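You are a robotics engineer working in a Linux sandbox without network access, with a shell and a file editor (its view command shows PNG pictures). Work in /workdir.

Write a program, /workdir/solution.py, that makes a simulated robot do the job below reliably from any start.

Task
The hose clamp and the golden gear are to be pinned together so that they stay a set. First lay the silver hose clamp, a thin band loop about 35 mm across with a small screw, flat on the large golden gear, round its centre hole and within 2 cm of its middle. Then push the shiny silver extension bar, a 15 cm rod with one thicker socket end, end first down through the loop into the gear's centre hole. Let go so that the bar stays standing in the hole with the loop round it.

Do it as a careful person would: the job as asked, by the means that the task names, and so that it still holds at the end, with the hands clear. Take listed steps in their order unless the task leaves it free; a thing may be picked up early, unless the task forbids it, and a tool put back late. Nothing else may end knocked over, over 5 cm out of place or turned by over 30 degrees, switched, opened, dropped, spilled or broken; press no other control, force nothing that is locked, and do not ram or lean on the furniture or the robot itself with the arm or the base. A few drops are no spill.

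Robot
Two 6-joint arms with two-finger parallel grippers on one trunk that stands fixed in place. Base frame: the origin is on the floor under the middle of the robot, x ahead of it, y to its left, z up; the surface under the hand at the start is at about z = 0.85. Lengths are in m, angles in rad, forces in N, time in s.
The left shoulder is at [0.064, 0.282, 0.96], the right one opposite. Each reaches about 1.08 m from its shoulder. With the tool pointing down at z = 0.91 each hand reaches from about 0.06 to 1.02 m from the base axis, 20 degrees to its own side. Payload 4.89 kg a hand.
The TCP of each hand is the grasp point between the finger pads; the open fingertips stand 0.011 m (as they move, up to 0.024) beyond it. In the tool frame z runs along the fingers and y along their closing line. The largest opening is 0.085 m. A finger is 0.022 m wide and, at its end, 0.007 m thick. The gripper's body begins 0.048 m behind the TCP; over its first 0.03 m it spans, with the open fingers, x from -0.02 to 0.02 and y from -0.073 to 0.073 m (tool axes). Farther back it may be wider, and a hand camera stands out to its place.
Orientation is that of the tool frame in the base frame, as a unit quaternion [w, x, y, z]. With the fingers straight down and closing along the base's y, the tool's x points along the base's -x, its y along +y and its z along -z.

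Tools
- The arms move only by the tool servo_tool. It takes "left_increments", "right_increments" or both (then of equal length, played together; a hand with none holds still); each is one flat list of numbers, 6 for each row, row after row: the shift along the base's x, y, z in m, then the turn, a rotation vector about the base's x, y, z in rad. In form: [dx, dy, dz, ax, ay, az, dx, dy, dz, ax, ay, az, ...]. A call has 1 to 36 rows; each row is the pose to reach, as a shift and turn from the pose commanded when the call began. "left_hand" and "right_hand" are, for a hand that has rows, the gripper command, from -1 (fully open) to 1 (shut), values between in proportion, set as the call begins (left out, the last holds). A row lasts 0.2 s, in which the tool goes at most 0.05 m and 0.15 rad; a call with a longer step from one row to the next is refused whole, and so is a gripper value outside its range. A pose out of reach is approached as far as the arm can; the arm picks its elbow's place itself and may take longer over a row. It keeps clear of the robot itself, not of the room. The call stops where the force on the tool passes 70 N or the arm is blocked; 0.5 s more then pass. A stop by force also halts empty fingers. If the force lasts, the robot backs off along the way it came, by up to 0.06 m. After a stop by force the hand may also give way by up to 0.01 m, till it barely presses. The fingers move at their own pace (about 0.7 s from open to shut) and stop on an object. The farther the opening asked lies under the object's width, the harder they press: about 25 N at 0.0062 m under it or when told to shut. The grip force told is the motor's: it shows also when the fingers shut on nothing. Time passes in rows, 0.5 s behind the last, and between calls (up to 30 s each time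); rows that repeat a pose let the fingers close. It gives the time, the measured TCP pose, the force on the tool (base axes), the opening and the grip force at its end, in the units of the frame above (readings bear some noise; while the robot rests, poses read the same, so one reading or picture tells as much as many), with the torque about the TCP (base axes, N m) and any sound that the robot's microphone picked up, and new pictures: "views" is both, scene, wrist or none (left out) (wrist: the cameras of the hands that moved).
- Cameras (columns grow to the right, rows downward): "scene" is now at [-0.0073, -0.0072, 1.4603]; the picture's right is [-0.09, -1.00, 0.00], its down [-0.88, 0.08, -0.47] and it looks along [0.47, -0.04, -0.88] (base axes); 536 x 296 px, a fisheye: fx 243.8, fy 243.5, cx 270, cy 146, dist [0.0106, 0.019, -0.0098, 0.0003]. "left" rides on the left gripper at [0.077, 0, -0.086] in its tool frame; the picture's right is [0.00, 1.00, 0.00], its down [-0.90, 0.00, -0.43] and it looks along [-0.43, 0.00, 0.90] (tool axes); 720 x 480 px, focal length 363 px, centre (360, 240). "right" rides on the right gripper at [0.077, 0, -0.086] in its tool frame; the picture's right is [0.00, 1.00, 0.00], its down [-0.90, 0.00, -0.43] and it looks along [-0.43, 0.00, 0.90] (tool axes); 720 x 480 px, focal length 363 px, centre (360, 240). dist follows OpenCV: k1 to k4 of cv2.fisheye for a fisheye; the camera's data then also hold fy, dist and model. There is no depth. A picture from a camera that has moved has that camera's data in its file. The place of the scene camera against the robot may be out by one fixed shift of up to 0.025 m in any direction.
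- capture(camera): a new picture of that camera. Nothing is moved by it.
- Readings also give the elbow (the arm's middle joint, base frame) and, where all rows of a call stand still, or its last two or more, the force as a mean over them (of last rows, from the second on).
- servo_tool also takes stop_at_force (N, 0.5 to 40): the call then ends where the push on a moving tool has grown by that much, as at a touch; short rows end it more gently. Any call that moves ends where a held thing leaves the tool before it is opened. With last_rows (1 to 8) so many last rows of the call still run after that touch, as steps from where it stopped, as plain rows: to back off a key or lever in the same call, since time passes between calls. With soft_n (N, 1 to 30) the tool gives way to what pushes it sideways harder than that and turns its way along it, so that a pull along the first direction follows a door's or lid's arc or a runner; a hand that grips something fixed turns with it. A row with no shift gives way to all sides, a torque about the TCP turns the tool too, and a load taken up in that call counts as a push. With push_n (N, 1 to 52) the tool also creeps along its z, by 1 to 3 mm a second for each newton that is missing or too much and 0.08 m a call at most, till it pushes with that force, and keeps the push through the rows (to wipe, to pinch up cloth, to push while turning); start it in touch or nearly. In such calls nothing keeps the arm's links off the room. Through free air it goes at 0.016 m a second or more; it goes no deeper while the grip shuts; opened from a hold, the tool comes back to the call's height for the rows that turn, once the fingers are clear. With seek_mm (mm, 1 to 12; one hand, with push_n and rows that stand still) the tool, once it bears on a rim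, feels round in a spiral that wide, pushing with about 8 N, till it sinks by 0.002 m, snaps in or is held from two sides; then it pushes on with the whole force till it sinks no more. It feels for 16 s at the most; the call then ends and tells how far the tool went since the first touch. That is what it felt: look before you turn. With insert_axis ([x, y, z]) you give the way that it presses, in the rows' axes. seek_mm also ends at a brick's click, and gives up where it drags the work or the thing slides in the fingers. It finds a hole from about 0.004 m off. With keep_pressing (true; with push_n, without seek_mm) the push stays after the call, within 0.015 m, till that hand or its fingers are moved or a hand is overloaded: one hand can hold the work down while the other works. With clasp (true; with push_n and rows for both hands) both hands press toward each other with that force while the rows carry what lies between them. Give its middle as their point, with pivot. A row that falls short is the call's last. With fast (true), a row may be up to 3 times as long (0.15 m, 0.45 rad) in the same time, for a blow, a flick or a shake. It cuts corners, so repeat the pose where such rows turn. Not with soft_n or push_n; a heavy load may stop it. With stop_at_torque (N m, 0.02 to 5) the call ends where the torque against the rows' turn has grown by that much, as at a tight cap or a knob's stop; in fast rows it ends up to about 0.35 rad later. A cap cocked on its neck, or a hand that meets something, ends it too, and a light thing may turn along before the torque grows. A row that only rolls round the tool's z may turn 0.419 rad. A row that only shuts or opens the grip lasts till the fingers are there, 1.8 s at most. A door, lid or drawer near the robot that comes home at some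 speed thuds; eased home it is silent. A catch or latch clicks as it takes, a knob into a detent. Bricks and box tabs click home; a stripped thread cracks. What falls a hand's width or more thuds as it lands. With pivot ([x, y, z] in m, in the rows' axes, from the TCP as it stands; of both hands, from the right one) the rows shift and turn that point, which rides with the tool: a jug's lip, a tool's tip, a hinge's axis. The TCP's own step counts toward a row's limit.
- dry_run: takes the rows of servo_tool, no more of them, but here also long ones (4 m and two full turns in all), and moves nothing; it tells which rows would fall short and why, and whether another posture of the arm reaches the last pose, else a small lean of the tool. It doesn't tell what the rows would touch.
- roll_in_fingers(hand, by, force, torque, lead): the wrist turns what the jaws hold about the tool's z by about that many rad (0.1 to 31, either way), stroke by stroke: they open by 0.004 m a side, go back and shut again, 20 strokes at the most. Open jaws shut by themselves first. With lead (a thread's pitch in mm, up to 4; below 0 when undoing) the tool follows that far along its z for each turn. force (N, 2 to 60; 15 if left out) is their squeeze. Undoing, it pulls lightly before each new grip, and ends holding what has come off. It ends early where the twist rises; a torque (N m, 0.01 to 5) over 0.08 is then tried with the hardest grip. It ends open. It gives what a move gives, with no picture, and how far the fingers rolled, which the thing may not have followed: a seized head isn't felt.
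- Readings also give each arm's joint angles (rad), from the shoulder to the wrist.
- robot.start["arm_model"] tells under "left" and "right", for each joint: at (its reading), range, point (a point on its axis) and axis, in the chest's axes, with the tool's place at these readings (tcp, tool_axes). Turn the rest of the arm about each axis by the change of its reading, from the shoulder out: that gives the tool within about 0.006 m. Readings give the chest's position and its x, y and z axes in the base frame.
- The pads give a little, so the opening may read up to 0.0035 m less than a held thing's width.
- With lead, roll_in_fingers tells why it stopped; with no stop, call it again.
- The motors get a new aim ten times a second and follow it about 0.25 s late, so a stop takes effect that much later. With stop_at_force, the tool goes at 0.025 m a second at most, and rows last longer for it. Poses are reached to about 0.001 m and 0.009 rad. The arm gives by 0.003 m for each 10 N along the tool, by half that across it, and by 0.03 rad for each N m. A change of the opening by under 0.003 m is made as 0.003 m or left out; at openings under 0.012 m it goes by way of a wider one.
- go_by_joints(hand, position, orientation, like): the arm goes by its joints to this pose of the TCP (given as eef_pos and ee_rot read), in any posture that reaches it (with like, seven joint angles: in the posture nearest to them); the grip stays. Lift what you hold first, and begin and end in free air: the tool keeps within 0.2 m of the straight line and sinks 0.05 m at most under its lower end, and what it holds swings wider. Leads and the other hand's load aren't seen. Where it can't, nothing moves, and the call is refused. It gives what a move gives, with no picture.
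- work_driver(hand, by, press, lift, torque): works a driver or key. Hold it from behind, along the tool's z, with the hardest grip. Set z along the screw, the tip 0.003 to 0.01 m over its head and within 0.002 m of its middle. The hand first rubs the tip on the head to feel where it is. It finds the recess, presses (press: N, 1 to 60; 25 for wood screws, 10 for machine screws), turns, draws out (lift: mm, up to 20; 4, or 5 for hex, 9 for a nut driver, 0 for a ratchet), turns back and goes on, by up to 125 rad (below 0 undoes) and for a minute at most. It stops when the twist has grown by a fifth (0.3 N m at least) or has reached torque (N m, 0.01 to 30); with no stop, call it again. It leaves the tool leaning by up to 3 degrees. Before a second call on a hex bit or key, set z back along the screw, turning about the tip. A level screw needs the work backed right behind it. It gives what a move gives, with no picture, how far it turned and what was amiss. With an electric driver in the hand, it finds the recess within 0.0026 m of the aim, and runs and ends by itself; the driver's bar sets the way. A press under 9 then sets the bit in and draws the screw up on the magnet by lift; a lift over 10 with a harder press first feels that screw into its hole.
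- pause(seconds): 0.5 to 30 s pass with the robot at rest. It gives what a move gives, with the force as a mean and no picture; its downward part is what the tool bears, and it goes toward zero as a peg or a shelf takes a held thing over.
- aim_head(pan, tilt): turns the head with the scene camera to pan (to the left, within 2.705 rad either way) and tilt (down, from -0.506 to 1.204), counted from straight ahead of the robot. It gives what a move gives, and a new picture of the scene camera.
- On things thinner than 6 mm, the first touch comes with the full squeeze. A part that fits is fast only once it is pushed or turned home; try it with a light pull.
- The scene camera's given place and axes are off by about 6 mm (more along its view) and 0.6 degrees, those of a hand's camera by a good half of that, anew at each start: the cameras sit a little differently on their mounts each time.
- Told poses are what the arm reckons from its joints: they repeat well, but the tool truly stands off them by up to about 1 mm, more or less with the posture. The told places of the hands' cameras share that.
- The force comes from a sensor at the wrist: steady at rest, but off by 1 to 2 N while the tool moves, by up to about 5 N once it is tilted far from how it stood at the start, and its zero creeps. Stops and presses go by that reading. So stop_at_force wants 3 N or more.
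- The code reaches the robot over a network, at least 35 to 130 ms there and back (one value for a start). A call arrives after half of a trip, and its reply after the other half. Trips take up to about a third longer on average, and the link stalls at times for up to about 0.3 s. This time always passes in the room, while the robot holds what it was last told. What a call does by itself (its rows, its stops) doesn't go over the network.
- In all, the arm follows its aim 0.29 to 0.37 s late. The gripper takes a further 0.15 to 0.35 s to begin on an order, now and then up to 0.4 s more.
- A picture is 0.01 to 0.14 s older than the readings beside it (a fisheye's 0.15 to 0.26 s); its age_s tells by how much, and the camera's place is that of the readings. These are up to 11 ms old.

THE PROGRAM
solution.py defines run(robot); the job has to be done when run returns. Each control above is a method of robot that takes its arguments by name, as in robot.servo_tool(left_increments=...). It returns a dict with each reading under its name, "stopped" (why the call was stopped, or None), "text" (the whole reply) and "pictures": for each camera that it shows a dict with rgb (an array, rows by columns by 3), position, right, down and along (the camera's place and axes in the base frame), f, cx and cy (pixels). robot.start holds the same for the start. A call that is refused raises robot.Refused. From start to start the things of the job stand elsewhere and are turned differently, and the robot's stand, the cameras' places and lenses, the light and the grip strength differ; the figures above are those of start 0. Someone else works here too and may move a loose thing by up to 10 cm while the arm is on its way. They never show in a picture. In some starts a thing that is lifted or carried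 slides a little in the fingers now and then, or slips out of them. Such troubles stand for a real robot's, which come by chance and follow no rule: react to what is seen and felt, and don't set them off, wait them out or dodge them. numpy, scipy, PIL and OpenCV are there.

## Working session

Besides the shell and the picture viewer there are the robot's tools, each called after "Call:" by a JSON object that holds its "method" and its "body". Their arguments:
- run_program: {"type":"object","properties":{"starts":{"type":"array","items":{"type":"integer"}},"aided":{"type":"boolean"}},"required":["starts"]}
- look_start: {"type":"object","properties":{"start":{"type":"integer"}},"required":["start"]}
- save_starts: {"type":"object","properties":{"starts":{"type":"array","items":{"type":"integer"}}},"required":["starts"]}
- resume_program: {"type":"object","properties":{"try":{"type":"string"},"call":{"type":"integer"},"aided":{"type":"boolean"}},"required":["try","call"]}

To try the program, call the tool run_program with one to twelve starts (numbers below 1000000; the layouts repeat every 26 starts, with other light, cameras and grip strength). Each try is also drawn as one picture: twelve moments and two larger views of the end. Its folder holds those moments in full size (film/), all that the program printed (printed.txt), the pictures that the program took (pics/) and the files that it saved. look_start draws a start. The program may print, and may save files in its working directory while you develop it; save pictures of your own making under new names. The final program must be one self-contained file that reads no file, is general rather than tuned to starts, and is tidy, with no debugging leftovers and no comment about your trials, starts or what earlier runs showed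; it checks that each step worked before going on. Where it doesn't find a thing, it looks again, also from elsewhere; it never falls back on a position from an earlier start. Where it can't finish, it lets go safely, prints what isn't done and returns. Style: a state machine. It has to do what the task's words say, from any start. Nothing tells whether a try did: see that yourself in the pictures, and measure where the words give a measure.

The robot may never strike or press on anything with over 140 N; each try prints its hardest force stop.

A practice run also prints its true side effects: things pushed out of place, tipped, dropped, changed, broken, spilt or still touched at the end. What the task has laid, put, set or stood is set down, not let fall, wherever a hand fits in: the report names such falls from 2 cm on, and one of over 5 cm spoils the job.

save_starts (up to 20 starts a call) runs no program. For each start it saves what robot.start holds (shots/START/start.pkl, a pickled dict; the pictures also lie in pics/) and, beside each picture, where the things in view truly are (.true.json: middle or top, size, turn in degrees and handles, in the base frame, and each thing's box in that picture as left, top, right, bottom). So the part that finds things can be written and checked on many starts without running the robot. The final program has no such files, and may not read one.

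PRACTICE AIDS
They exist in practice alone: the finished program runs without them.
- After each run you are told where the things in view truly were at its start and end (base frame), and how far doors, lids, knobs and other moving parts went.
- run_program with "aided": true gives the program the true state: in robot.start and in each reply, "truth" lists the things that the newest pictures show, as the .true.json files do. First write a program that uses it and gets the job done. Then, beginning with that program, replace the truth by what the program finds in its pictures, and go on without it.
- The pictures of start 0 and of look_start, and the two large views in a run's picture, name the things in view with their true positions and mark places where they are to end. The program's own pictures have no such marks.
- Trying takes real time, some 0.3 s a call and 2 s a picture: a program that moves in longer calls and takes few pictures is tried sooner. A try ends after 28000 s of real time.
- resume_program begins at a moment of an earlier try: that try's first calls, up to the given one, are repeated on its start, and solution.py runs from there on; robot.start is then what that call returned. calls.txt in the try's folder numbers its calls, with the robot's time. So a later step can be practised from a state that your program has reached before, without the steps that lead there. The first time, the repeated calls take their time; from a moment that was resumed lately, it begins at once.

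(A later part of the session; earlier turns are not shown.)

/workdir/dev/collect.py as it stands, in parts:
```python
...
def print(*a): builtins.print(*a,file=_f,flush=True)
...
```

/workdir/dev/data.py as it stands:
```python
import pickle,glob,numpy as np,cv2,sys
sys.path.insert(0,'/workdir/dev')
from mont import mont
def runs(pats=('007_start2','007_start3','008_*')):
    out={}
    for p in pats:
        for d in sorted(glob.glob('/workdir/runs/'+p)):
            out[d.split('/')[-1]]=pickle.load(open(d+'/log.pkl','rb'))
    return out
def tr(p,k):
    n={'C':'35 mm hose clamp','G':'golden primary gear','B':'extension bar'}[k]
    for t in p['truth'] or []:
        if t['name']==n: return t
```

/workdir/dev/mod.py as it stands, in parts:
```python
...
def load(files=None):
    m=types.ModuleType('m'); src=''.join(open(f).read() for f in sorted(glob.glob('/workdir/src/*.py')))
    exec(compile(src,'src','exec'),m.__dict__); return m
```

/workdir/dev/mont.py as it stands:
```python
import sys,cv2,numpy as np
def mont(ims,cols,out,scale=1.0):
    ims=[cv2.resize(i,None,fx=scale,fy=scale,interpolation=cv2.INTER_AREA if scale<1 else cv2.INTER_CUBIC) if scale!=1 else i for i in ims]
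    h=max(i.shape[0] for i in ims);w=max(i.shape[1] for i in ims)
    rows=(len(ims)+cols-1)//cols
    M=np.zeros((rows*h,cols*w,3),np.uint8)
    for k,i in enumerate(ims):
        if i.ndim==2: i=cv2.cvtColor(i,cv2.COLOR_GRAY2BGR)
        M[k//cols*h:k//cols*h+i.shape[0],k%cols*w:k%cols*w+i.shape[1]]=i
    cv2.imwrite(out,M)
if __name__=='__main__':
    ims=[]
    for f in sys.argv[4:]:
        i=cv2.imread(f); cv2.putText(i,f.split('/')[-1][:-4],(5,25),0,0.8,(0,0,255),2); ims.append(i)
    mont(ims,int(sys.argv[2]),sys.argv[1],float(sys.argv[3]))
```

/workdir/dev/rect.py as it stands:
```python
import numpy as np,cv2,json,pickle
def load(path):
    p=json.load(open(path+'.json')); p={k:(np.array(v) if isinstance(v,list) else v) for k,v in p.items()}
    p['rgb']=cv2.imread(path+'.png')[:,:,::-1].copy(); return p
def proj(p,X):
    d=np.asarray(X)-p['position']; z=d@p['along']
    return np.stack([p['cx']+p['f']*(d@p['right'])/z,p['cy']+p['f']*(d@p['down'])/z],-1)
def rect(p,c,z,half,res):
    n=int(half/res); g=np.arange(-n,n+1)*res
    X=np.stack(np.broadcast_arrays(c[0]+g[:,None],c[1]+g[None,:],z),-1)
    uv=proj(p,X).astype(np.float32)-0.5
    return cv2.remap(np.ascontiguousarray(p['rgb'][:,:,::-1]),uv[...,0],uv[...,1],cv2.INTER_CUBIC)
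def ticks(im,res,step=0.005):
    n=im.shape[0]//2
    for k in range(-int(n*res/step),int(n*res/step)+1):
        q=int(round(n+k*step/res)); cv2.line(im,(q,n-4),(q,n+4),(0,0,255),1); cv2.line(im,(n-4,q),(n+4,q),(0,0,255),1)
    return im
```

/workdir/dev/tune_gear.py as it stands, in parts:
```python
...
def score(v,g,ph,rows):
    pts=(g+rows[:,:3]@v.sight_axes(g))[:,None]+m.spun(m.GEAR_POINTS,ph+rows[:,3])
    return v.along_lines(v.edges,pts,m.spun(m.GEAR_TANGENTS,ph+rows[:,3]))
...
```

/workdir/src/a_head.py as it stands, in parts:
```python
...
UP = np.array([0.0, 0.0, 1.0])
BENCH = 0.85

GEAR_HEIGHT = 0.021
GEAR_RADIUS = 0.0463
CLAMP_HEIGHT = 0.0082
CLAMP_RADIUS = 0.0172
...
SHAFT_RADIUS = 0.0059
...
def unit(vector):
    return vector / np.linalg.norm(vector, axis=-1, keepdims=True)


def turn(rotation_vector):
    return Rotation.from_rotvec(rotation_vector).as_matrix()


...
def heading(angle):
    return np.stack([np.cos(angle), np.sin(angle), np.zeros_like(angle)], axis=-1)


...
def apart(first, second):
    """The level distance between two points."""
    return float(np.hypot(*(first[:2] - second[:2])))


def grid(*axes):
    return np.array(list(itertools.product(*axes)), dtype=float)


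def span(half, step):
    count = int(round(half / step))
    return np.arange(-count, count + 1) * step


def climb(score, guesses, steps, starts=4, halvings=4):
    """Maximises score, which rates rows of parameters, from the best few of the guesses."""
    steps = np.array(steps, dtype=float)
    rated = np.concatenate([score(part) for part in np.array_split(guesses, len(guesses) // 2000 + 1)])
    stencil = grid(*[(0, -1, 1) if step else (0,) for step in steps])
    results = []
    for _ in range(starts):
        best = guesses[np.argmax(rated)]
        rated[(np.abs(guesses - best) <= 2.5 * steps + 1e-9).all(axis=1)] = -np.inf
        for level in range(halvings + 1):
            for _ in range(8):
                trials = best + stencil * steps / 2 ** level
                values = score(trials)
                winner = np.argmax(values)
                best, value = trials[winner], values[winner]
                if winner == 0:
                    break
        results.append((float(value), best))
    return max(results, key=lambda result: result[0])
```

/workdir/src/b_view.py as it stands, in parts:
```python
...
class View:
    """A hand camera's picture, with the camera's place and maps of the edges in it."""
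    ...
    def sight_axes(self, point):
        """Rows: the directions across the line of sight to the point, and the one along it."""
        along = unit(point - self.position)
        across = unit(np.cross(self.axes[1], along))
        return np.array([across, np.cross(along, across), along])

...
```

```bash
cd /workdir && cat > dev/cal_gear2.py <<'E'
import sys,time; sys.path.insert(0,'/workdir/dev')
from data import *; import mod; m=mod.load()
from scipy.optimize import least_squares
out=pickle.load(open('/tmp/gearfits.pkl','rb'))
D=[]
for n,(G,res) in out.items():
    res=[(m.View(r[0]),r[0]['R'],r[1],r[0]['tag']) for r in res if r[0]['side']=='left' and r[2]>0.2]
    for r in res: r[0].rgb=None
    D.append((n,G,res))
def resid(x,show=False):
    dz,fs,ss=x[:3]; R=[]
    for k,(n,G,res) in enumerate(D):
        y=x[3+8*k:11+8*k]; dt,dr,dg=y[:3]*1e-3,y[3:6]*1e-3,np.r_[y[6:8],dz]*1e-3
        s=n[4:]+' '+str(y.round(1))
        for v,Rt,g,t in res:
            ray=v.axes@(g-v.position); ray=ray*[1,1,1+fs/100]*(1+ss/100); ray=v.axes.T@ray
            gg=v.position+Rt@dt+m.turn(Rt@dr)@ray
            e=v.sight_axes(g)@(gg-G-dg)*1000; R+=list(e/[0.4,0.4,1.5]); s+=f" | {t[:6]} "+','.join('%.1f'%q for q in e)
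        R+=list(y[:3]/4)+list(y[3:6]/5)+list(y[6:]/0.5)
        if show: print(s)
    return np.array(R)
for mask in([0,0,0],[1,0,0],[0,1,0],[0,0,1],[1,0,1],[1,1,1]):
    M=np.r_[mask,np.ones(8*len(D))]
    r=least_squares(lambda x:resid(x*M),np.zeros(3+8*len(D))); print(mask,r.x[:3].round(2),r.cost)
resid(r.x,True)
E
python dev/cal_gear2.py
```

```text
[0, 0, 0] [ -9.05 -28.48  27.55] 119.8413870540972
[1, 0, 0] [  -2.4  -119.78  -14.45] 76.83347686341466
[0, 1, 0] [-11.44   1.89  61.45] 89.69796478193142
[0, 0, 1] [   2.94 -124.71    1.24] 91.62248524272577
[1, 0, 1] [ -2.07 -95.6    0.94] 61.43350011098342
[1, 1, 1] [-2.04  1.01  0.38] 58.5852579276262
start0 [-1.4 -0.4  0.8 -0.9  1.7 -3.1 -0.   0.8] | gear -0.1,0.1,1.0 | gear -0.0,0.0,0.8 | gear -0.1,-0.3,0.2 | gear 0.0,-0.2,-1.6 | gear 0.1,0.5,0.9 | gear -0.3,-0.5,0.1 | touch 0.1,-0.2,-1.0 | on -0.1,0.0,1.3 | on 0.0,-0.1,-1.6 | on 0.0,0.1,-0.3 | side 0.2,0.3,-0.5 | side3 0.1,0.3,-1.2
start2 [-2.6 -0.4  2.7  1.6 -0.4  0.3  0.2  0.3] | gear 0.0,0.0,0.6 | overge 0.1,-0.1,-1.3 | touch -0.2,-0.1,-0.8 | on -0.0,0.4,-0.2 | sidere -0.0,-0.1,0.3 | side18 0.1,-0.0,-0.3 | sideen 0.0,-0.0,-0.3
start3 [ 1.8 -3.3 -0.9 -4.5 -1.9  1.2  0.2 -0.2] | gear -0.2,0.2,0.6 | overge 0.2,0.3,0.7 | touch 0.2,-0.2,-1.1 | on -0.1,0.0,-0.2 | sidere -0.1,-0.1,0.1 | side18 0.0,-0.1,-0.5 | sideen -0.1,-0.1,0.2
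start1 [ 0.5  1.  -2.3  5.7 -9.8  0.7  0.8  0.7] | gear 0.1,-0.2,0.2 | overge -0.2,0.4,2.3 | touch -0.1,0.4,2.5 | on -0.1,-0.4,-0.3 | sidere 0.1,0.2,-0.5 | side18 0.1,-0.2,-0.4 | sideen 0.1,-0.3,-0.0
start11 [ 0.2 -2.8  0.2 -1.9 -2.1  2.6 -0.4  0.2] | gear -0.1,-0.1,0.7 | overge 0.2,0.1,-0.8 | touch 0.2,0.1,-1.1 | on -0.3,-0.0,0.1 | sidere -0.0,-0.1,1.4 | side18 0.1,-0.0,-0.2 | sideen 0.0,-0.0,0.7
start12 [ 2.7 -1.8 -7.7 -3.4  4.2 -0.8 -0.6 -0.6] | gear 0.4,-0.2,0.2 | overge 0.3,0.2,1.2 | touch -0.0,-0.6,-1.1 | on -0.2,0.4,0.1 | sidere -0.1,0.2,-0.2 | side18 -0.1,-0.0,-0.4 | sideen -0.1,-0.0,-0.6
start13 [ 1.8 -0.7  1.4  4.7 -3.4  0.6  0.5 -0.3] | gear 0.1,0.1,0.7 | overge -0.1,-0.0,-1.2 | touch -0.1,0.1,-1.0 | on -0.0,0.2,-0.5 | sidere 0.0,-0.1,1.4 | side18 0.0,-0.1,0.1 | sideen 0.1,-0.1,0.3
start4 [-1.9 -2.9  2.7 -1.7  4.7  1.1 -0.4  0.3] | gear -0.1,-0.0,0.8 | overge 0.4,0.2,-0.2 | touch -0.1,-0.1,-0.6 | on -0.1,-0.3,1.1 | sidere -0.0,0.0,-0.2 | side18 0.1,0.1,-0.4 | sideen -0.1,0.1,-0.3
start5 [-0.2  0.1 -3.   1.2 -6.8 -0.4  0.1  1.1] | gear 0.2,-0.0,0.8 | overge 0.2,0.5,0.3 | touch -0.2,0.2,0.4 | on -0.1,-0.3,0.8 | sidere -0.0,-0.0,0.7 | side18 -0.0,-0.2,-0.2 | sideen -0.0,-0.1,-0.3
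start6 [ 0.7  1.   0.8 -6.1  7.3  2.7  0.8 -0.8] | gear -0.4,-0.1,0.2 | overge 0.3,-0.2,0.0 | touch 0.3,-0.2,0.3 | on -0.2,0.1,0.3 | sidere -0.1,0.2,-0.2 | side18 0.1,0.1,-0.9 | sideen 0.0,0.1,-0.8
start7 [-3.4 -0.3  7.2 -2.3 -4.3 -0.8 -0.2  0.6] | gear 0.1,0.1,0.3 | overge 0.3,0.3,-0.8 | touch -0.2,-0.0,0.3 | on 0.0,-0.1,0.4 | sidere -0.2,0.1,-0.1 | side18 0.1,-0.2,-0.3 | sideen -0.0,-0.1,0.2
start8 [ 1.   0.1 -3.  -0.3 -1.3  1.7  0.2 -0.1] | gear -0.1,0.4,0.6 | overge 0.1,-0.2,-1.4 | touch 0.1,-0.0,-0.9 | on -0.1,0.2,0.1 | sidere -0.1,-0.0,0.5 | side18 0.1,-0.1,-0.2 | sideen 0.1,-0.1,0.2
```

```bash
cd /workdir && cat > /tmp/crop.py <<'E'
import sys; sys.path.insert(0,'/workdir/dev')
from data import *; from rect import *
ims=[]
R=runs(('007_start2','007_start3','008_*'))
for tag in ('survey','clamp','preclamp','on'):
  for n,L in R.items():
    p=[p for p in L if p['tag']==tag][0]; t=tr(p,'C')
    if t is None: ims.append(np.zeros((10,10,3),np.uint8)); continue
    ims.append(rect(p,t['centre'],t['centre'][2],0.034,0.0003))
mont(ims,8,'/tmp/a.png')
E
python /tmp/crop.py
```

```text
(no output)
```

View /tmp/a.png

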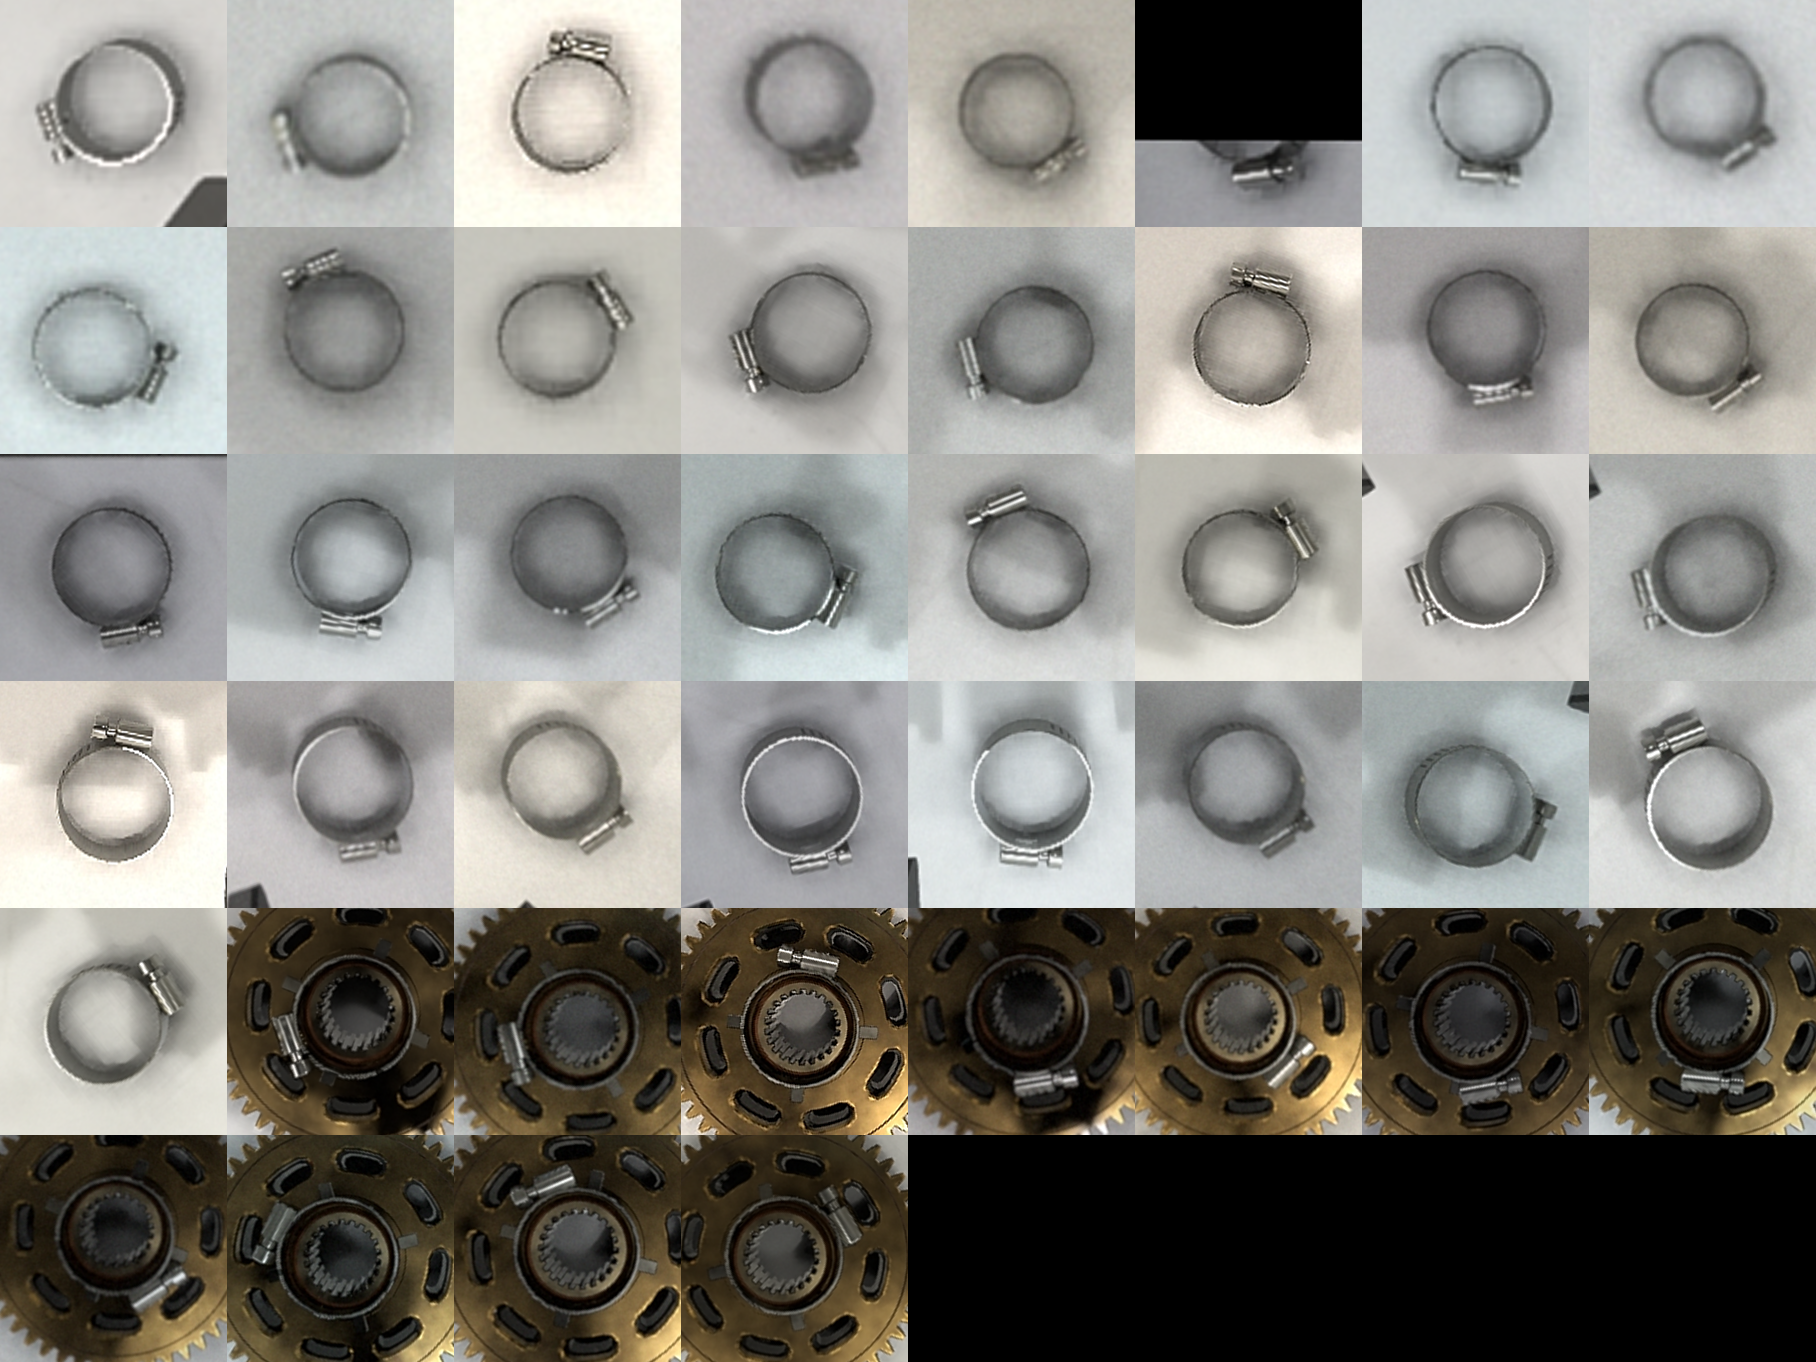

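```bash
cd /workdir && python - <<'E'
import re
s=open('src/a_head.py').read()
s=s.replace('''GEAR_HEIGHT = 0.021
GEAR_RADIUS = 0.0463
''','''HUB_TOP = BENCH + 0.021
TEETH_TOP = BENCH + 0.019
GEAR_RADIUS = 0.047
''')
s=s.replace('''def climb(score, guesses, steps, starts=4, halvings=4):
    """Maximises score, which rates rows of parameters, from the best few of the guesses."""
    steps = np.array(steps, dtype=float)
    rated = np.concatenate([score(part) for part in np.array_split(guesses, len(guesses) // 2000 + 1)])
''','''def circle(count):
    """Outward and tangent directions at even steps round a level circle."""
    angles = np.arange(count) * 2 * np.pi / count
    return heading(angles), heading(angles + np.pi / 2)


def rate_all(score, rows):
    return np.concatenate([score(part) for part in np.array_split(rows, len(rows) // 2000 + 1)])


def climb(score, guesses, steps, starts=4, halvings=4):
    """Maximises score, which rates rows of parameters, from the best few of the guesses."""
    steps = np.array(steps, dtype=float)
    rated = rate_all(score, guesses)
''')
open('src/a_head.py','w').write(s)
E
cat > src/b_view.py <<'E'


# ---------------------------------------------------------------- pictures

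Sighting = namedtuple("Sighting", "score place angle")


def blur(image, sigma):
    return cv2.GaussianBlur(image, (0, 0), sigma)


def disc(radius):
    return cv2.getStructuringElement(cv2.MORPH_ELLIPSE, (2 * radius + 1, 2 * radius + 1))


class View:
    """A hand camera's picture, with the camera's place and maps of the edges in it."""

    ZOOM = 2

    def __init__(self, picture):
        self.rgb = np.asarray(picture["rgb"], dtype=np.float32)
        self.position = np.array(picture["position"], dtype=float)
        self.axes = np.array([picture["right"], picture["down"], picture["along"]], dtype=float)
        self.focal = picture["f"]
        self.centre = np.array([picture["cx"], picture["cy"]], dtype=float)

    def project(self, points):
        local = (points - self.position) @ self.axes.T
        return self.centre + self.focal * local[..., :2] / np.maximum(local[..., 2:], 1e-3)

    def shows(self, points):
        pixels = self.project(points)
        return ((pixels > 2) & (pixels < np.array(self.rgb.shape[1::-1]) - 2)).all(axis=-1)

    def sample(self, image, pixels):
        places = (pixels * (image.shape[0] / self.rgb.shape[0]) - 0.5).astype(np.float32)
        return cv2.remap(image, places, None, cv2.INTER_LINEAR)

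    def at(self, image, points):
        return self.sample(image, self.project(points))

    def sight_axes(self, point):
        """Rows: the directions across the line of sight to the point, and the one along it."""
        along = unit(point - self.position)
        across = unit(np.cross(self.axes[1], along))
        return np.array([across, np.cross(along, across), along])

    @cached_property
    def white(self):
        """The colour of the bench top, which is the brightest wide surface in sight."""
        pixels = self.rgb[::4, ::4].reshape(-1, 3)
        brightness = pixels.sum(axis=1)
        return np.median(pixels[brightness >= np.percentile(brightness, 75)], axis=0)

    @cached_property
    def levels(self):
        big = cv2.resize(self.rgb / self.white, None, fx=self.ZOOM, fy=self.ZOOM, interpolation=cv2.INTER_CUBIC)
        return np.log(np.maximum(big, 0) + 0.08)

    @cached_property
    def grey(self):
        return blur(self.levels.mean(axis=2), 1.2)

    @cached_property
    def gold(self):
        return blur(self.levels[..., 0] - self.levels[..., 2], 1.6)

    @cached_property
    def gradients(self):
        """The edges as vectors at twice their angle, and their energy."""
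        field, energy = 0, 0
        for channel in (self.grey, 0.7 * self.gold):
            gx, gy = (cv2.Sobel(channel, cv2.CV_32F, *order, scale=self.ZOOM / 8) for order in ((1, 0), (0, 1)))
            field = field + np.dstack([gx * gx - gy * gy, 2 * gx * gy])
            energy = energy + gx * gx + gy * gy
        return field, energy

    @cached_property
    def edges(self):
        """The edge vectors, each scaled to the strongest edge near it."""
        field, energy = self.gradients
        return field / (blur(cv2.dilate(energy, disc(4)), 2.0) + 0.025 ** 2)[..., None]

    @cached_property
    def soft_edges(self):
        return blur(self.edges, 2.0)

    @cached_property
    def busy(self):
        """Near 0 on bare bench, near 1 on things."""
        energy = blur(self.gradients[1], 3.0)
        return energy / (energy + 0.05 ** 2)

    def along_lines(self, field, points, tangents):
        """How well a field agrees with each of these short pieces of line."""
        pixels = self.project(points)
        step = self.project(points + 2e-4 * tangents) - pixels
        dx, dy = step[..., 0], step[..., 1]
        found = self.sample(field, pixels)
        return (found[..., 0] * (dy * dy - dx * dx) - found[..., 1] * 2 * dx * dy) / (dx * dx + dy * dy + 1e-12)


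def cells_in_sight(view, step, height):
    """Points of a level grid over the work area that the view shows."""
    (near, far), (right, left) = WORK_AREA
    cells = grid(np.arange(near, far, step), np.arange(right, left, step), [height])
    return cells[view.shows(cells)]


def best_apart(sightings, count, spacing=0.02):
    """The best sightings, leaving out those that lie by a better one."""
    chosen = []
    for sighting in sorted(sightings, key=lambda sighting: -sighting.score):
        if len(chosen) < count and all(apart(sighting.place, other.place) > spacing for other in chosen):
            chosen.append(sighting)
    return chosen


def peaks(scores, places, angle=0.0):
    return best_apart([Sighting(float(scores[k]), places[k], angle) for k in np.argsort(-scores)[:300]], 3)
E
sed -i 's/^BENCH = 0.85/BENCH = 0.85\nWORK_AREA = (0.36, 0.92), (-0.64, 0.64)/' src/a_head.py
sed -i 's/    return np.array(list(itertools.product(\*axes)), dtype=float)/    return np.stack(np.meshgrid(*axes, indexing="ij"), axis=-1).reshape(-1, len(axes)).astype(float)/' src/a_head.py
cat > src/c_gear.py <<'E'


# ---------------------------------------------------------------- the gear

TOOTH_RADII = (0.0436, 0.0454)
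SLOT_RADII = (0.0267, 0.0326)


def gear_pattern():
    """Points and tangents along the flanks of the 48 teeth and round the 8 slots of the gear's top."""
    points, tangents = [], []
    for out, side in zip(*circle(48)):
        for sign, (radius, half_width) in itertools.product((-1, 1), zip(TOOTH_RADII, (0.00175, 0.0011))):
            points.append(radius * out + sign * half_width * side)
            tangents.append(unit(out - sign * 0.37 * side))
    for slot in np.arange(8) * np.pi / 4:
        for radius, offset in itertools.product(SLOT_RADII, span(0.14, 0.07)):
            points.append(radius * heading(slot + offset))
            tangents.append(heading(slot + offset + np.pi / 2))
        for radius, offset in itertools.product((0.0291, 0.0303), (-0.256, 0.256)):
            points.append(radius * heading(slot + offset))
            tangents.append(heading(slot + offset))
    return np.array(points), np.array(tangents)


def gear_rings():
    """The part of the pattern that looks alike however the gear is turned."""
    out, side = circle(40)
    points = [TOOTH_RADII[0] * out, TOOTH_RADII[1] * out, SLOT_RADII[0] * out[::2], SLOT_RADII[1] * out[1::2]]
    return np.concatenate(points), np.concatenate([out, out, side[::2], side[1::2]])


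GEAR_POINTS, GEAR_TANGENTS = gear_pattern()
RING_POINTS, RING_TANGENTS = gear_rings()


def spun(vectors, angles):
    cos, sin = np.cos(angles)[:, None], np.sin(angles)[:, None]
    x, y = vectors[:, 0], vectors[:, 1]
    return np.stack([cos * x - sin * y, sin * x + cos * y, 0 * cos * x], axis=-1)


def spot_gear(view):
    """Places where a golden disc of the gear's size shows."""
    out, _ = circle(24)
    face = np.concatenate([0.022 * out, 0.037 * out])
    gold = np.clip(view.gold / 0.4, 0, 1)

    def rate(cells):
        return view.at(gold, cells[:, None] + face).mean(axis=1) - view.at(gold, cells[:, None] + 0.053 * out).mean(axis=1)

    cells = cells_in_sight(view, 0.003, TEETH_TOP)
    return peaks(rate_all(rate, cells), cells)


def fit_gear(view, guess, reach=0.005):
    """The middle of the gear's toothed face, near the guess."""
    axes = view.sight_axes(guess)

    def rate_rings(rows):
        points = (guess + rows @ axes)[:, None] + RING_POINTS
        return view.along_lines(view.soft_edges, points, RING_TANGENTS).mean(axis=1)

    def rate(rows):
        points = (guess + rows[:, :3] @ axes)[:, None] + spun(GEAR_POINTS, rows[:, 3])
        return view.along_lines(view.edges, points, spun(GEAR_TANGENTS, rows[:, 3])).mean(axis=1)

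    shifts = span(reach, 0.001)
    _, rough = climb(rate_rings, grid(shifts, shifts, span(reach, 0.003)), (0.0005, 0.0005, 0.002), 2, 1)
    near = span(0.0014, 0.0007)
    guesses = grid(near, near, span(0.004, 0.004), np.arange(36) * np.pi / 144) + np.append(rough, 0)
    value, best = climb(rate, guesses, (0.0004, 0.0004, 0.0015, 0.008), 6, 3)
    return Sighting(value / max(view.shows(guess + GEAR_POINTS).mean(), 0.5), guess + best[:3] @ axes, best[3])
E
cat > src/d_clamp.py <<'E'


# ---------------------------------------------------------------- the clamp

def spot_clamp(view):
    """Places where a loop of the clamp's size shows, with bare bench inside and round it."""
    out, side = circle(24)
    bare = np.concatenate([0.006 * out[::4], 0.031 * out[::2]])

    def rate(cells):
        band = view.along_lines(view.soft_edges, cells[:, None] + CLAMP_RADIUS * out, side)
        sectors = np.sort(band.reshape(len(cells), 8, 3).mean(axis=2), axis=1)
        return sectors[:, 1:6].mean(axis=1) - 0.4 * view.at(view.busy, cells[:, None] + bare).mean(axis=1)

    cells = cells_in_sight(view, 0.002, BENCH + CLAMP_HEIGHT / 2)
    return peaks(rate_all(rate, cells), cells)
E
cat > src/e_bar.py <<'E'


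# ---------------------------------------------------------------- the bar

def spot_bar(view):
    """Places and headings of streaks as long and as wide as the bar."""
    cells = cells_in_sight(view, 0.02, BENCH + SHAFT_RADIUS)
    middle = (cells.min(axis=0) + cells.max(axis=0)) / 2
    half = np.linalg.norm(cells - middle, axis=1).max()
    along, across = span(half, 0.005), span(half, 0.0015)
    sightings = []
    for angle in np.arange(45) * np.pi / 45:
        points = middle + along[:, None, None] * heading(angle) + across[:, None] * heading(angle + np.pi / 2)
        lines = view.along_lines(view.soft_edges, points, heading(angle))
        busy = view.at(view.busy, points)
        streak = cv2.blur(lines * busy, (9, 1))
        thirds = cv2.blur(streak, (1, 9))
        body = np.minimum.reduce([np.roll(thirds, shift, axis=0) for shift in (-10, 0, 10)]) + cv2.blur(streak, (1, 29))
        beyond = cv2.blur(np.maximum(streak, 0), (1, 5))
        beside = cv2.blur(busy, (3, 29))
        scores = (body - np.roll(beyond, 18, axis=0) - np.roll(beyond, -18, axis=0)
                  - 0.3 * (np.roll(beside, 13, axis=1) + np.roll(beside, -13, axis=1)))
        (near, far), (right, left) = WORK_AREA
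        inside = (points[..., 0] > near) & (points[..., 0] < far) & (points[..., 1] > right) & (points[..., 1] < left)
        sightings += peaks(scores[inside], points[inside], angle)
    return best_apart(sightings, 3, 0.04)
E
cat > dev/t_spot.py <<'E'
import sys,time,json; sys.path.insert(0,'/workdir/dev')
from data import *; import mod; m=mod.load()
from rect import load
P=[]
for n,L in runs().items():
    P+=[(n[4:]+p['side'][0],p) for p in L if p['tag']=='survey']
if len(sys.argv)>2:
  P=[]
  for k in range(26):
    st=pickle.load(open(f'/workdir/shots/{k}/start.pkl','rb'))
    for s in('left','right'):
        p=dict(st['pictures'][s]); T=json.load(open(f'/workdir/shots/{k}/pics/000_scene.true.json')); p['truth']=T if isinstance(T,list) else T['things']; P.append((f'{k}{s[0]}',p))
for key in sys.argv[1]:
    f={'G':m.spot_gear,'C':m.spot_clamp,'B':m.spot_bar}[key]; out=[]; t0=time.time()
    for n,p in P:
        v=m.View(p); S=f(v); t=tr(p,key)
        c=np.array(t['centre']) if t else np.ones(3)*9
        good=[s for s in S if m.apart(s.place,c)<0.02]; bad=[s for s in S if m.apart(s.place,c)>(0.03 if key=='C' else 0.07)]
        uv=v.project(c); vis=t and 20<uv[0]<700 and 20<uv[1]<290
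        out.append(f"{n}:"+(f"{good[0].score:.2f}" if good else 'MISS' if vis else '-')+('' if vis or not good else '?')+'/'+(f"{bad[0].score:.2f}" if bad else ''))
    print(key,' '.join(out),round((time.time()-t0)/len(P),2))
E
python dev/t_spot.py GCB; python dev/t_spot.py GCB all
```

```text
G start2l:0.99/ start2r:-/0.16 start3l:-/0.16 start3r:0.98/ start1l:0.79/ start1r:0.98/ start11l:0.97/ start11r:-/0.10 start12l:0.97/ start12r:0.99/ start13l:-/0.17 start13r:0.66?/ start4l:0.97/ start4r:0.55/ start5l:0.97/ start5r:0.47?/ start6l:0.85/ start6r:-/0.15 start7l:0.98/ start7r:1.00/ start8l:0.60?/ start8r:0.95/ 0.12
C start2l:0.29/0.05 start2r:0.30/0.06 start3l:0.23?/0.05 start3r:-/0.03 start1l:0.24/0.05 start1r:-/0.07 start11l:0.34/0.02 start11r:-/0.06 start12l:0.33/0.04 start12r:-/0.04 start13l:-/0.03 start13r:-/0.04 start4l:0.31/0.06 start4r:-/0.07 start5l:0.36/0.09 start5r:-/0.05 start6l:0.19/0.05 start6r:-/0.06 start7l:0.19/0.06 start7r:-/0.06 start8l:0.29/0.05 start8r:-/0.10 0.29
B start2l:0.41/0.23 start2r:0.37/0.22 start3l:0.34/0.22 start3r:0.52/0.24 start1l:-/0.19 start1r:0.40/0.18 start11l:-/0.24 start11r:0.44/0.17 start12l:-/0.22 start12r:0.39/0.17 start13l:-/0.14 start13r:0.39/0.13 start4l:-/0.19 start4r:0.35/0.23 start5l:-/0.27 start5r:0.44/0.17 start6l:-/0.15 start6r:0.42/0.13 start7l:-/0.19 start7r:0.38/0.18 start8l:-/0.19 start8r:0.22/0.23 0.78
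G 0l:0.94/ 0r:0.94/ 1l:0.68/ 1r:0.89/ 2l:1.00/ 2r:0.98/ 3l:0.97/ 3r:0.74/ 4l:0.93/ 4r:0.99/ 5l:0.90/ 5r:0.97/ 6l:0.99/ 6r:1.00/ 7l:0.64/ 7r:0.98?/ 8l:0.95/ 8r:0.94/ 9l:0.98/ 9r:1.00/ 10l:0.99/ 10r:1.00/ 11l:0.99/ 11r:0.85/ 12l:0.88/ 12r:0.95/ 13l:0.97/ 13r:0.50?/ 14l:0.98/ 14r:0.98/ 15l:0.96/ 15r:0.98/ 16l:0.96/ 16r:0.99/ 17l:0.90/ 17r:0.97?/ 18l:0.97/ 18r:-/0.29 19l:0.94/ 19r:-/ 20l:0.98/ 20r:0.98/ 21l:1.00/ 21r:0.99/ 22l:0.84/ 22r:0.98/ 23l:0.86/ 23r:0.97/ 24l:0.98/ 24r:0.99/ 25l:0.65?/ 25r:0.99/ 0.14
C 0l:-/0.03 0r:0.28/0.02 1l:0.18?/0.01 1r:0.26?/0.02 2l:-/0.08 2r:-/0.08 3l:0.29?/0.04 3r:-/0.03 4l:0.23?/0.05 4r:-/0.04 5l:0.29/0.01 5r:-/0.02 6l:0.27?/0.02 6r:0.18?/0.03 7l:0.23/0.03 7r:-/0.02 8l:0.22?/0.03 8r:-/0.06 9l:0.20?/0.05 9r:0.23/0.03 10l:0.23/0.01 10r:-/0.01 11l:0.26/0.04 11r:-/0.05 12l:0.23/0.02 12r:-/0.08 13l:0.25/0.02 13r:-/0.07 14l:0.24/0.04 14r:-/0.02 15l:0.21?/0.04 15r:-/0.02 16l:0.25/0.06 16r:-/0.03 17l:0.29/0.02 17r:-/0.10 18l:0.35/0.07 18r:-/0.07 19l:0.24/0.02 19r:0.22/0.08 20l:0.29/0.02 20r:-/0.09 21l:0.33/0.06 21r:-/0.02 22l:0.13?/0.01 22r:-/0.02 23l:0.29/0.03 23r:-/0.05 24l:0.31/0.02 24r:0.20/0.06 25l:0.21?/0.02 25r:-/0.03 0.35
B 0l:0.43/0.28 0r:0.50/0.26 1l:-/0.30 1r:0.52/0.31 2l:0.29/0.28 2r:0.31/0.25 3l:0.33/0.36 3r:0.36/0.37 4l:-/0.31 4r:0.34/0.32 5l:-/0.25 5r:0.50/0.25 6l:-/0.32 6r:0.34/0.33 7l:-/0.26 7r:0.28/0.27 8l:-/0.27 8r:0.38/0.23 9l:-/0.32 9r:0.34?/0.33 10l:-/0.26 10r:0.37/0.34 11l:-/0.23 11r:0.53/0.32 12l:-/0.25 12r:0.29?/0.24 13l:0.35/0.41 13r:0.45/0.24 14l:-/0.31 14r:0.41/0.22 15l:0.40?/0.29 15r:0.48?/0.23 16l:0.33/0.29 16r:0.32/0.25 17l:-/0.22 17r:0.41/0.34 18l:-/0.31 18r:0.52/0.27 19l:-/0.25 19r:0.43/0.23 20l:0.35?/0.37 20r:0.25/0.27 21l:-/0.34 21r:0.37/0.20 22l:-/0.20 22r:0.32/0.31 23l:-/0.28 23r:0.46/0.36 24l:-/0.32 24r:0.38/0.26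 25l:-/0.25 25r:0.49?/0.27 1.03
```

```bash
cd /workdir && cat > /tmp/vb.py <<'E'
import sys,time,json; sys.path.insert(0,'/workdir/dev')
from data import *; import mod; m=mod.load()
P=[]
for n,L in runs(('008_start8','008_start4','008_start5')).items():
    P+=[(n[4:]+p['side'][0],p) for p in L if p['tag']=='survey']
for k,s in ((3,'left'),(3,'right'),(13,'left'),(20,'right'),(7,'right'),(23,'right')):
    st=pickle.load(open(f'/workdir/shots/{k}/start.pkl','rb')); P.append((f'{k}{s}',st['pictures'][s]))
ims=[]
for n,p in P:
    v=m.View(p); im=np.ascontiguousarray(p['rgb'][:,:,::-1])
    for s in m.spot_bar(v):
        a,b=v.project(s.place+np.outer([-0.075,0.075],m.heading(s.angle))).astype(int)
        cv2.line(im,tuple(map(int,a)),tuple(map(int,b)),(0,0,255),1); cv2.putText(im,'%.2f'%s.score,tuple(map(int,(a+b)//2)),0,0.7,(255,0,0),2)
    ims.append(im)
mont(ims,3,'/tmp/a.png',0.85)
E
python /tmp/vb.py
```

```text
(no output)
```

View /tmp/a.png

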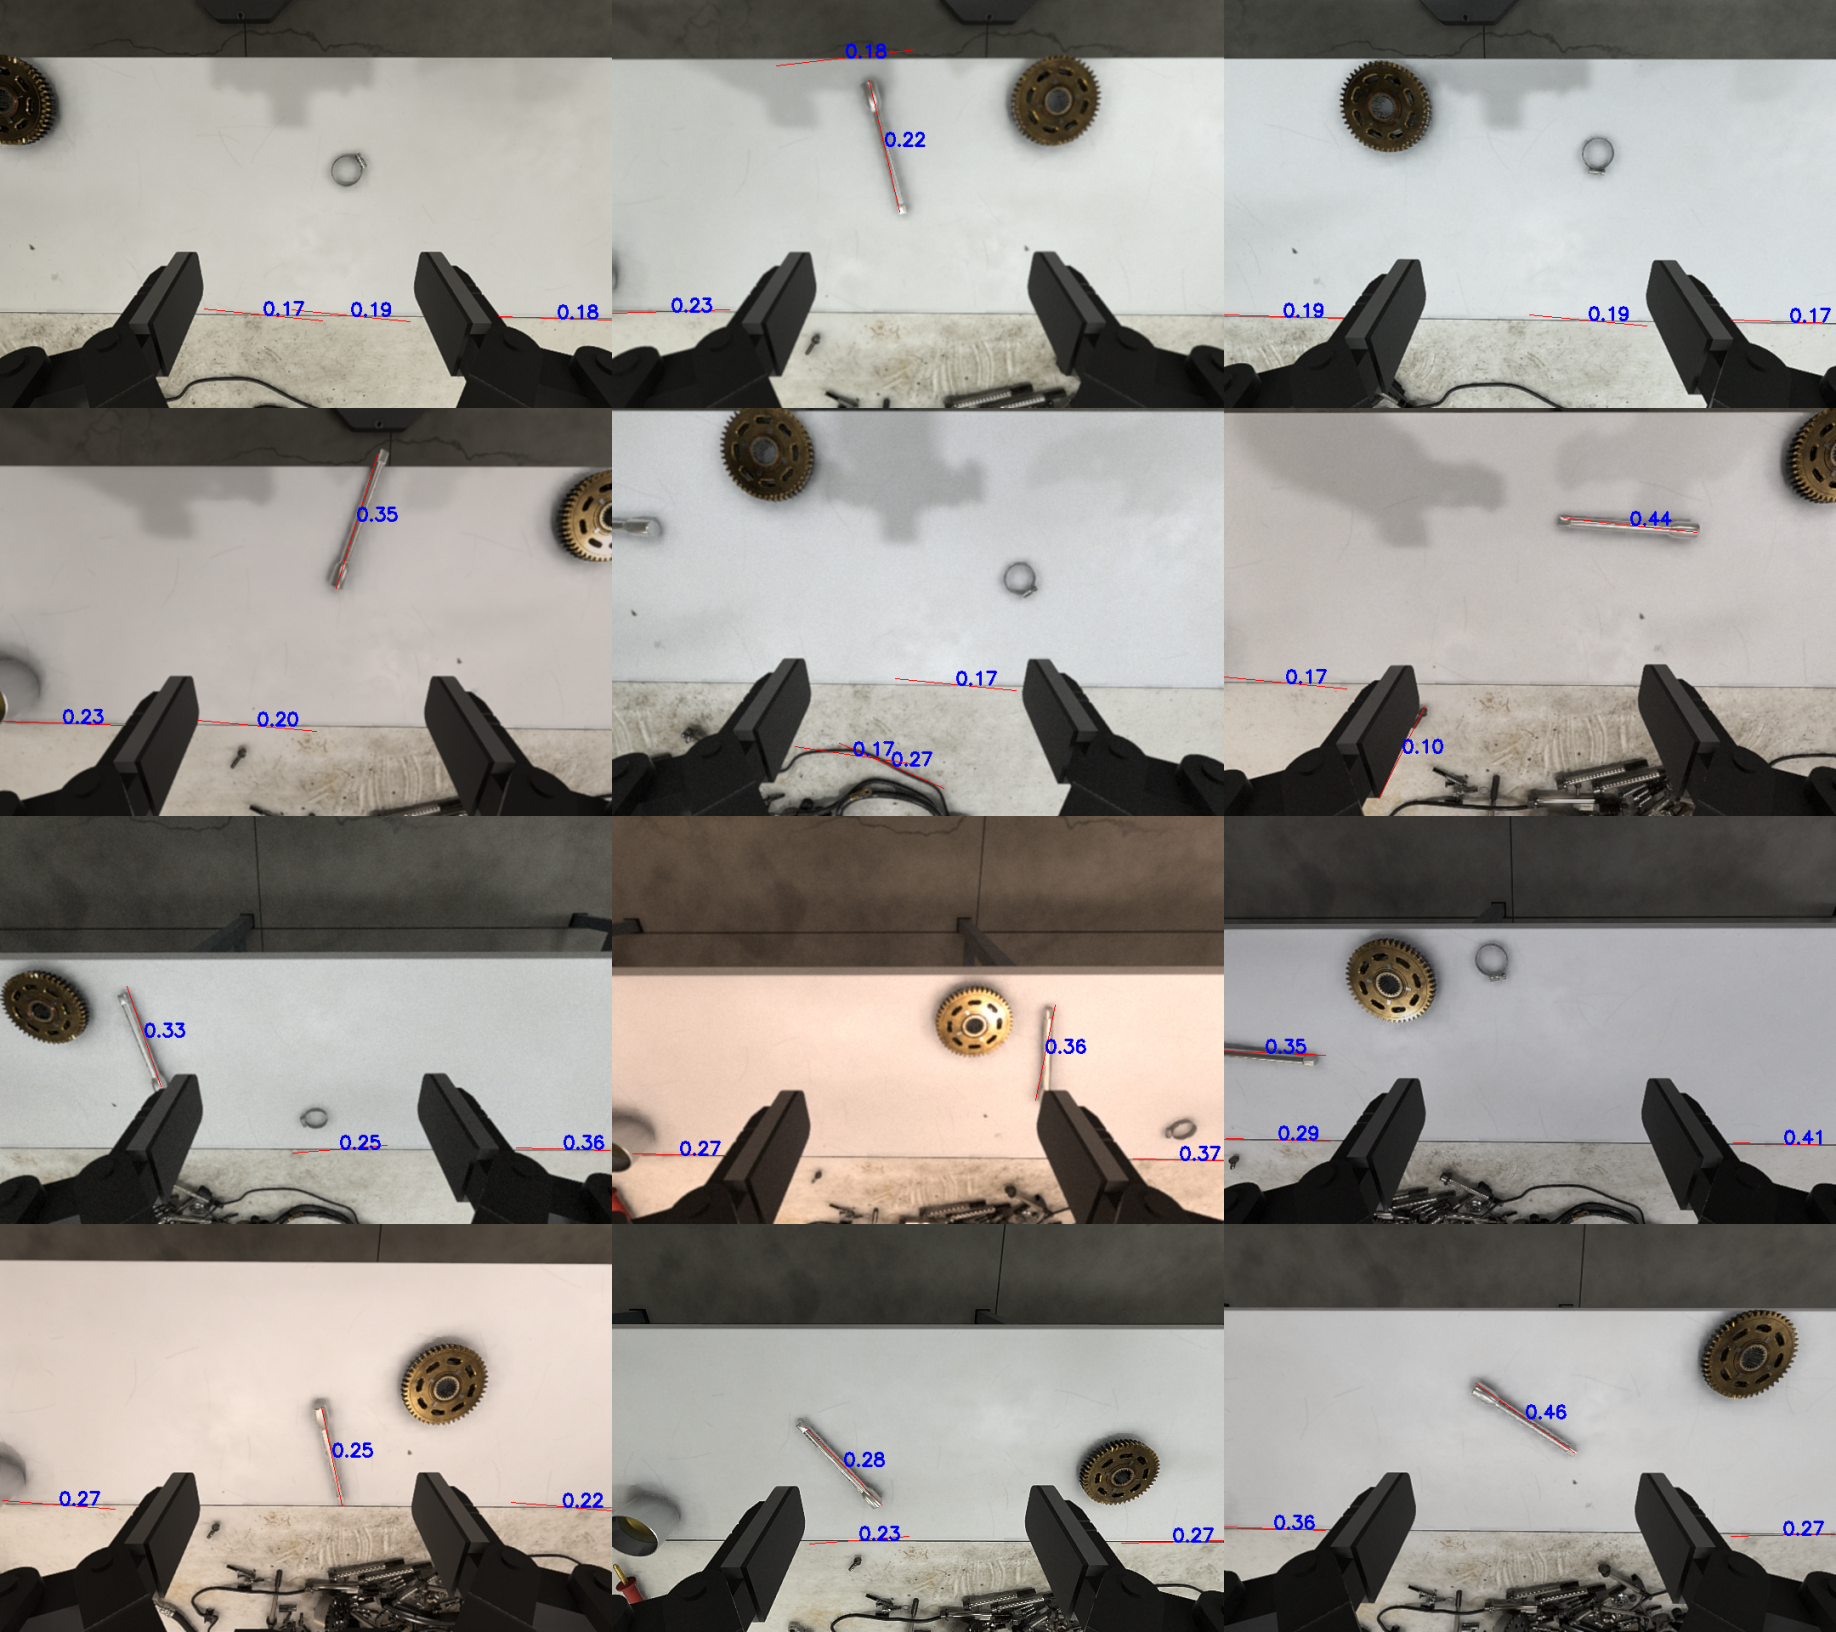

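```bash
cd /workdir && cat > src/e_bar.py <<'E'


# ---------------------------------------------------------------- the bar

def spot_bar(view):
    """Places and headings of streaks as long and as wide as the bar."""
    cells = cells_in_sight(view, 0.02, BENCH + SHAFT_RADIUS)
    middle = (cells.min(axis=0) + cells.max(axis=0)) / 2
    half = np.linalg.norm(cells - middle, axis=1).max()
    along, across = span(half, 0.005), span(half, 0.0015)
    sightings = []
    for angle in np.arange(60) * np.pi / 60:
        points = middle + along[:, None, None] * heading(angle) + across[:, None] * heading(angle + np.pi / 2)
        lines = cv2.blur(view.along_lines(view.soft_edges, points, heading(angle)), (3, 3))
        streak = np.minimum(np.roll(lines, 4, axis=1), np.roll(lines, -4, axis=1))
        thirds = cv2.blur(streak, (1, 9))
        body = np.minimum.reduce([np.roll(thirds, shift, axis=0) for shift in (-10, 0, 10)]) + cv2.blur(streak, (1, 29))
        beyond = cv2.blur(np.maximum(streak, 0), (1, 5))
        beside = cv2.blur(view.at(view.busy, points), (3, 29))
        scores = (body - np.roll(beyond, 18, axis=0) - np.roll(beyond, -18, axis=0)
                  - 0.3 * (np.roll(beside, 13, axis=1) + np.roll(beside, -13, axis=1)))
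        (near, far), (right, left) = WORK_AREA
        inside = (points[..., 0] > near) & (points[..., 0] < far) & (points[..., 1] > right) & (points[..., 1] < left)
        sightings += peaks(scores[inside], points[inside], angle)
    return best_apart(sightings, 3, 0.04)
E
python dev/t_spot.py B; python dev/t_spot.py B all
cat > /tmp/crop.py <<'E'
import sys; sys.path.insert(0,'/workdir/dev')
from data import *; from rect import *; import mod; m=mod.load()
ims=[]
R=runs(('007_start2','007_start3','008_*'))
for tag in ('bar','prebar','bar0'):
  for n,L in R.items():
    p=[p for p in L if p['tag']==tag][0]; t=tr(p,'B')
    if t is None: ims.append(np.zeros((10,10,3),np.uint8)); continue
    v=m.View(p); a=np.radians(t['yaw'])
    pts=np.array(t['centre'])+m.span(0.09,0.0003)[None,:,None]*m.heading(a)+m.span(0.022,0.0003)[:,None,None]*m.heading(a+np.pi/2)
    ims.append(v.at(v.rgb,pts)[:,:,::-1].astype(np.uint8))
mont(ims,3,'/tmp/a.png')
E
python /tmp/crop.py
```

```text
B start2l:0.49/0.09 start2r:0.44/0.09 start3l:0.43/0.06 start3r:0.57/0.26 start1l:-/0.01 start1r:0.47/0.07 start11l:-/0.06 start11r:0.39/0.07 start12l:-/0.03 start12r:0.46/0.05 start13l:-/0.05 start13r:0.46/0.16 start4l:-/0.09 start4r:0.37/0.28 start5l:0.06?/0.03 start5r:0.49/0.08 start6l:0.03?/0.04 start6r:0.44/0.12 start7l:-/0.12 start7r:0.47/0.04 start8l:-/0.10 start8r:0.40/0.11 0.96
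B 0l:0.42/0.28 0r:0.54/0.37 1l:-/0.27 1r:0.46/0.40 2l:0.35/0.31 2r:0.37/0.20 3l:0.41/0.41 3r:0.43/0.38 4l:-/0.37 4r:0.45/0.30 5l:-/0.31 5r:0.46/0.36 6l:-/0.18 6r:0.47/0.24 7l:-/0.42 7r:0.34/0.20 8l:-/0.22 8r:0.50/0.25 9l:-/0.31 9r:0.36?/0.15 10l:-/0.06 10r:0.44/0.26 11l:-/0.14 11r:0.49/0.18 12l:-/0.26 12r:0.30?/0.28 13l:0.28/0.28 13r:0.45/0.04 14l:-/0.18 14r:0.38/0.18 15l:0.46?/0.55 15r:0.48?/0.15 16l:0.42/0.20 16r:MISS/0.06 17l:-/0.36 17r:0.55/0.29 18l:-/0.50 18r:0.55/0.50 19l:-/0.09 19r:0.45/0.18 20l:0.36?/0.40 20r:0.39/0.23 21l:-/0.51 21r:0.36/0.04 22l:-/0.08 22r:0.42/0.29 23l:-/0.30 23r:0.56/0.26 24l:-/0.25 24r:0.39/0.14 25l:-/0.06 25r:0.40?/0.25 1.29
```

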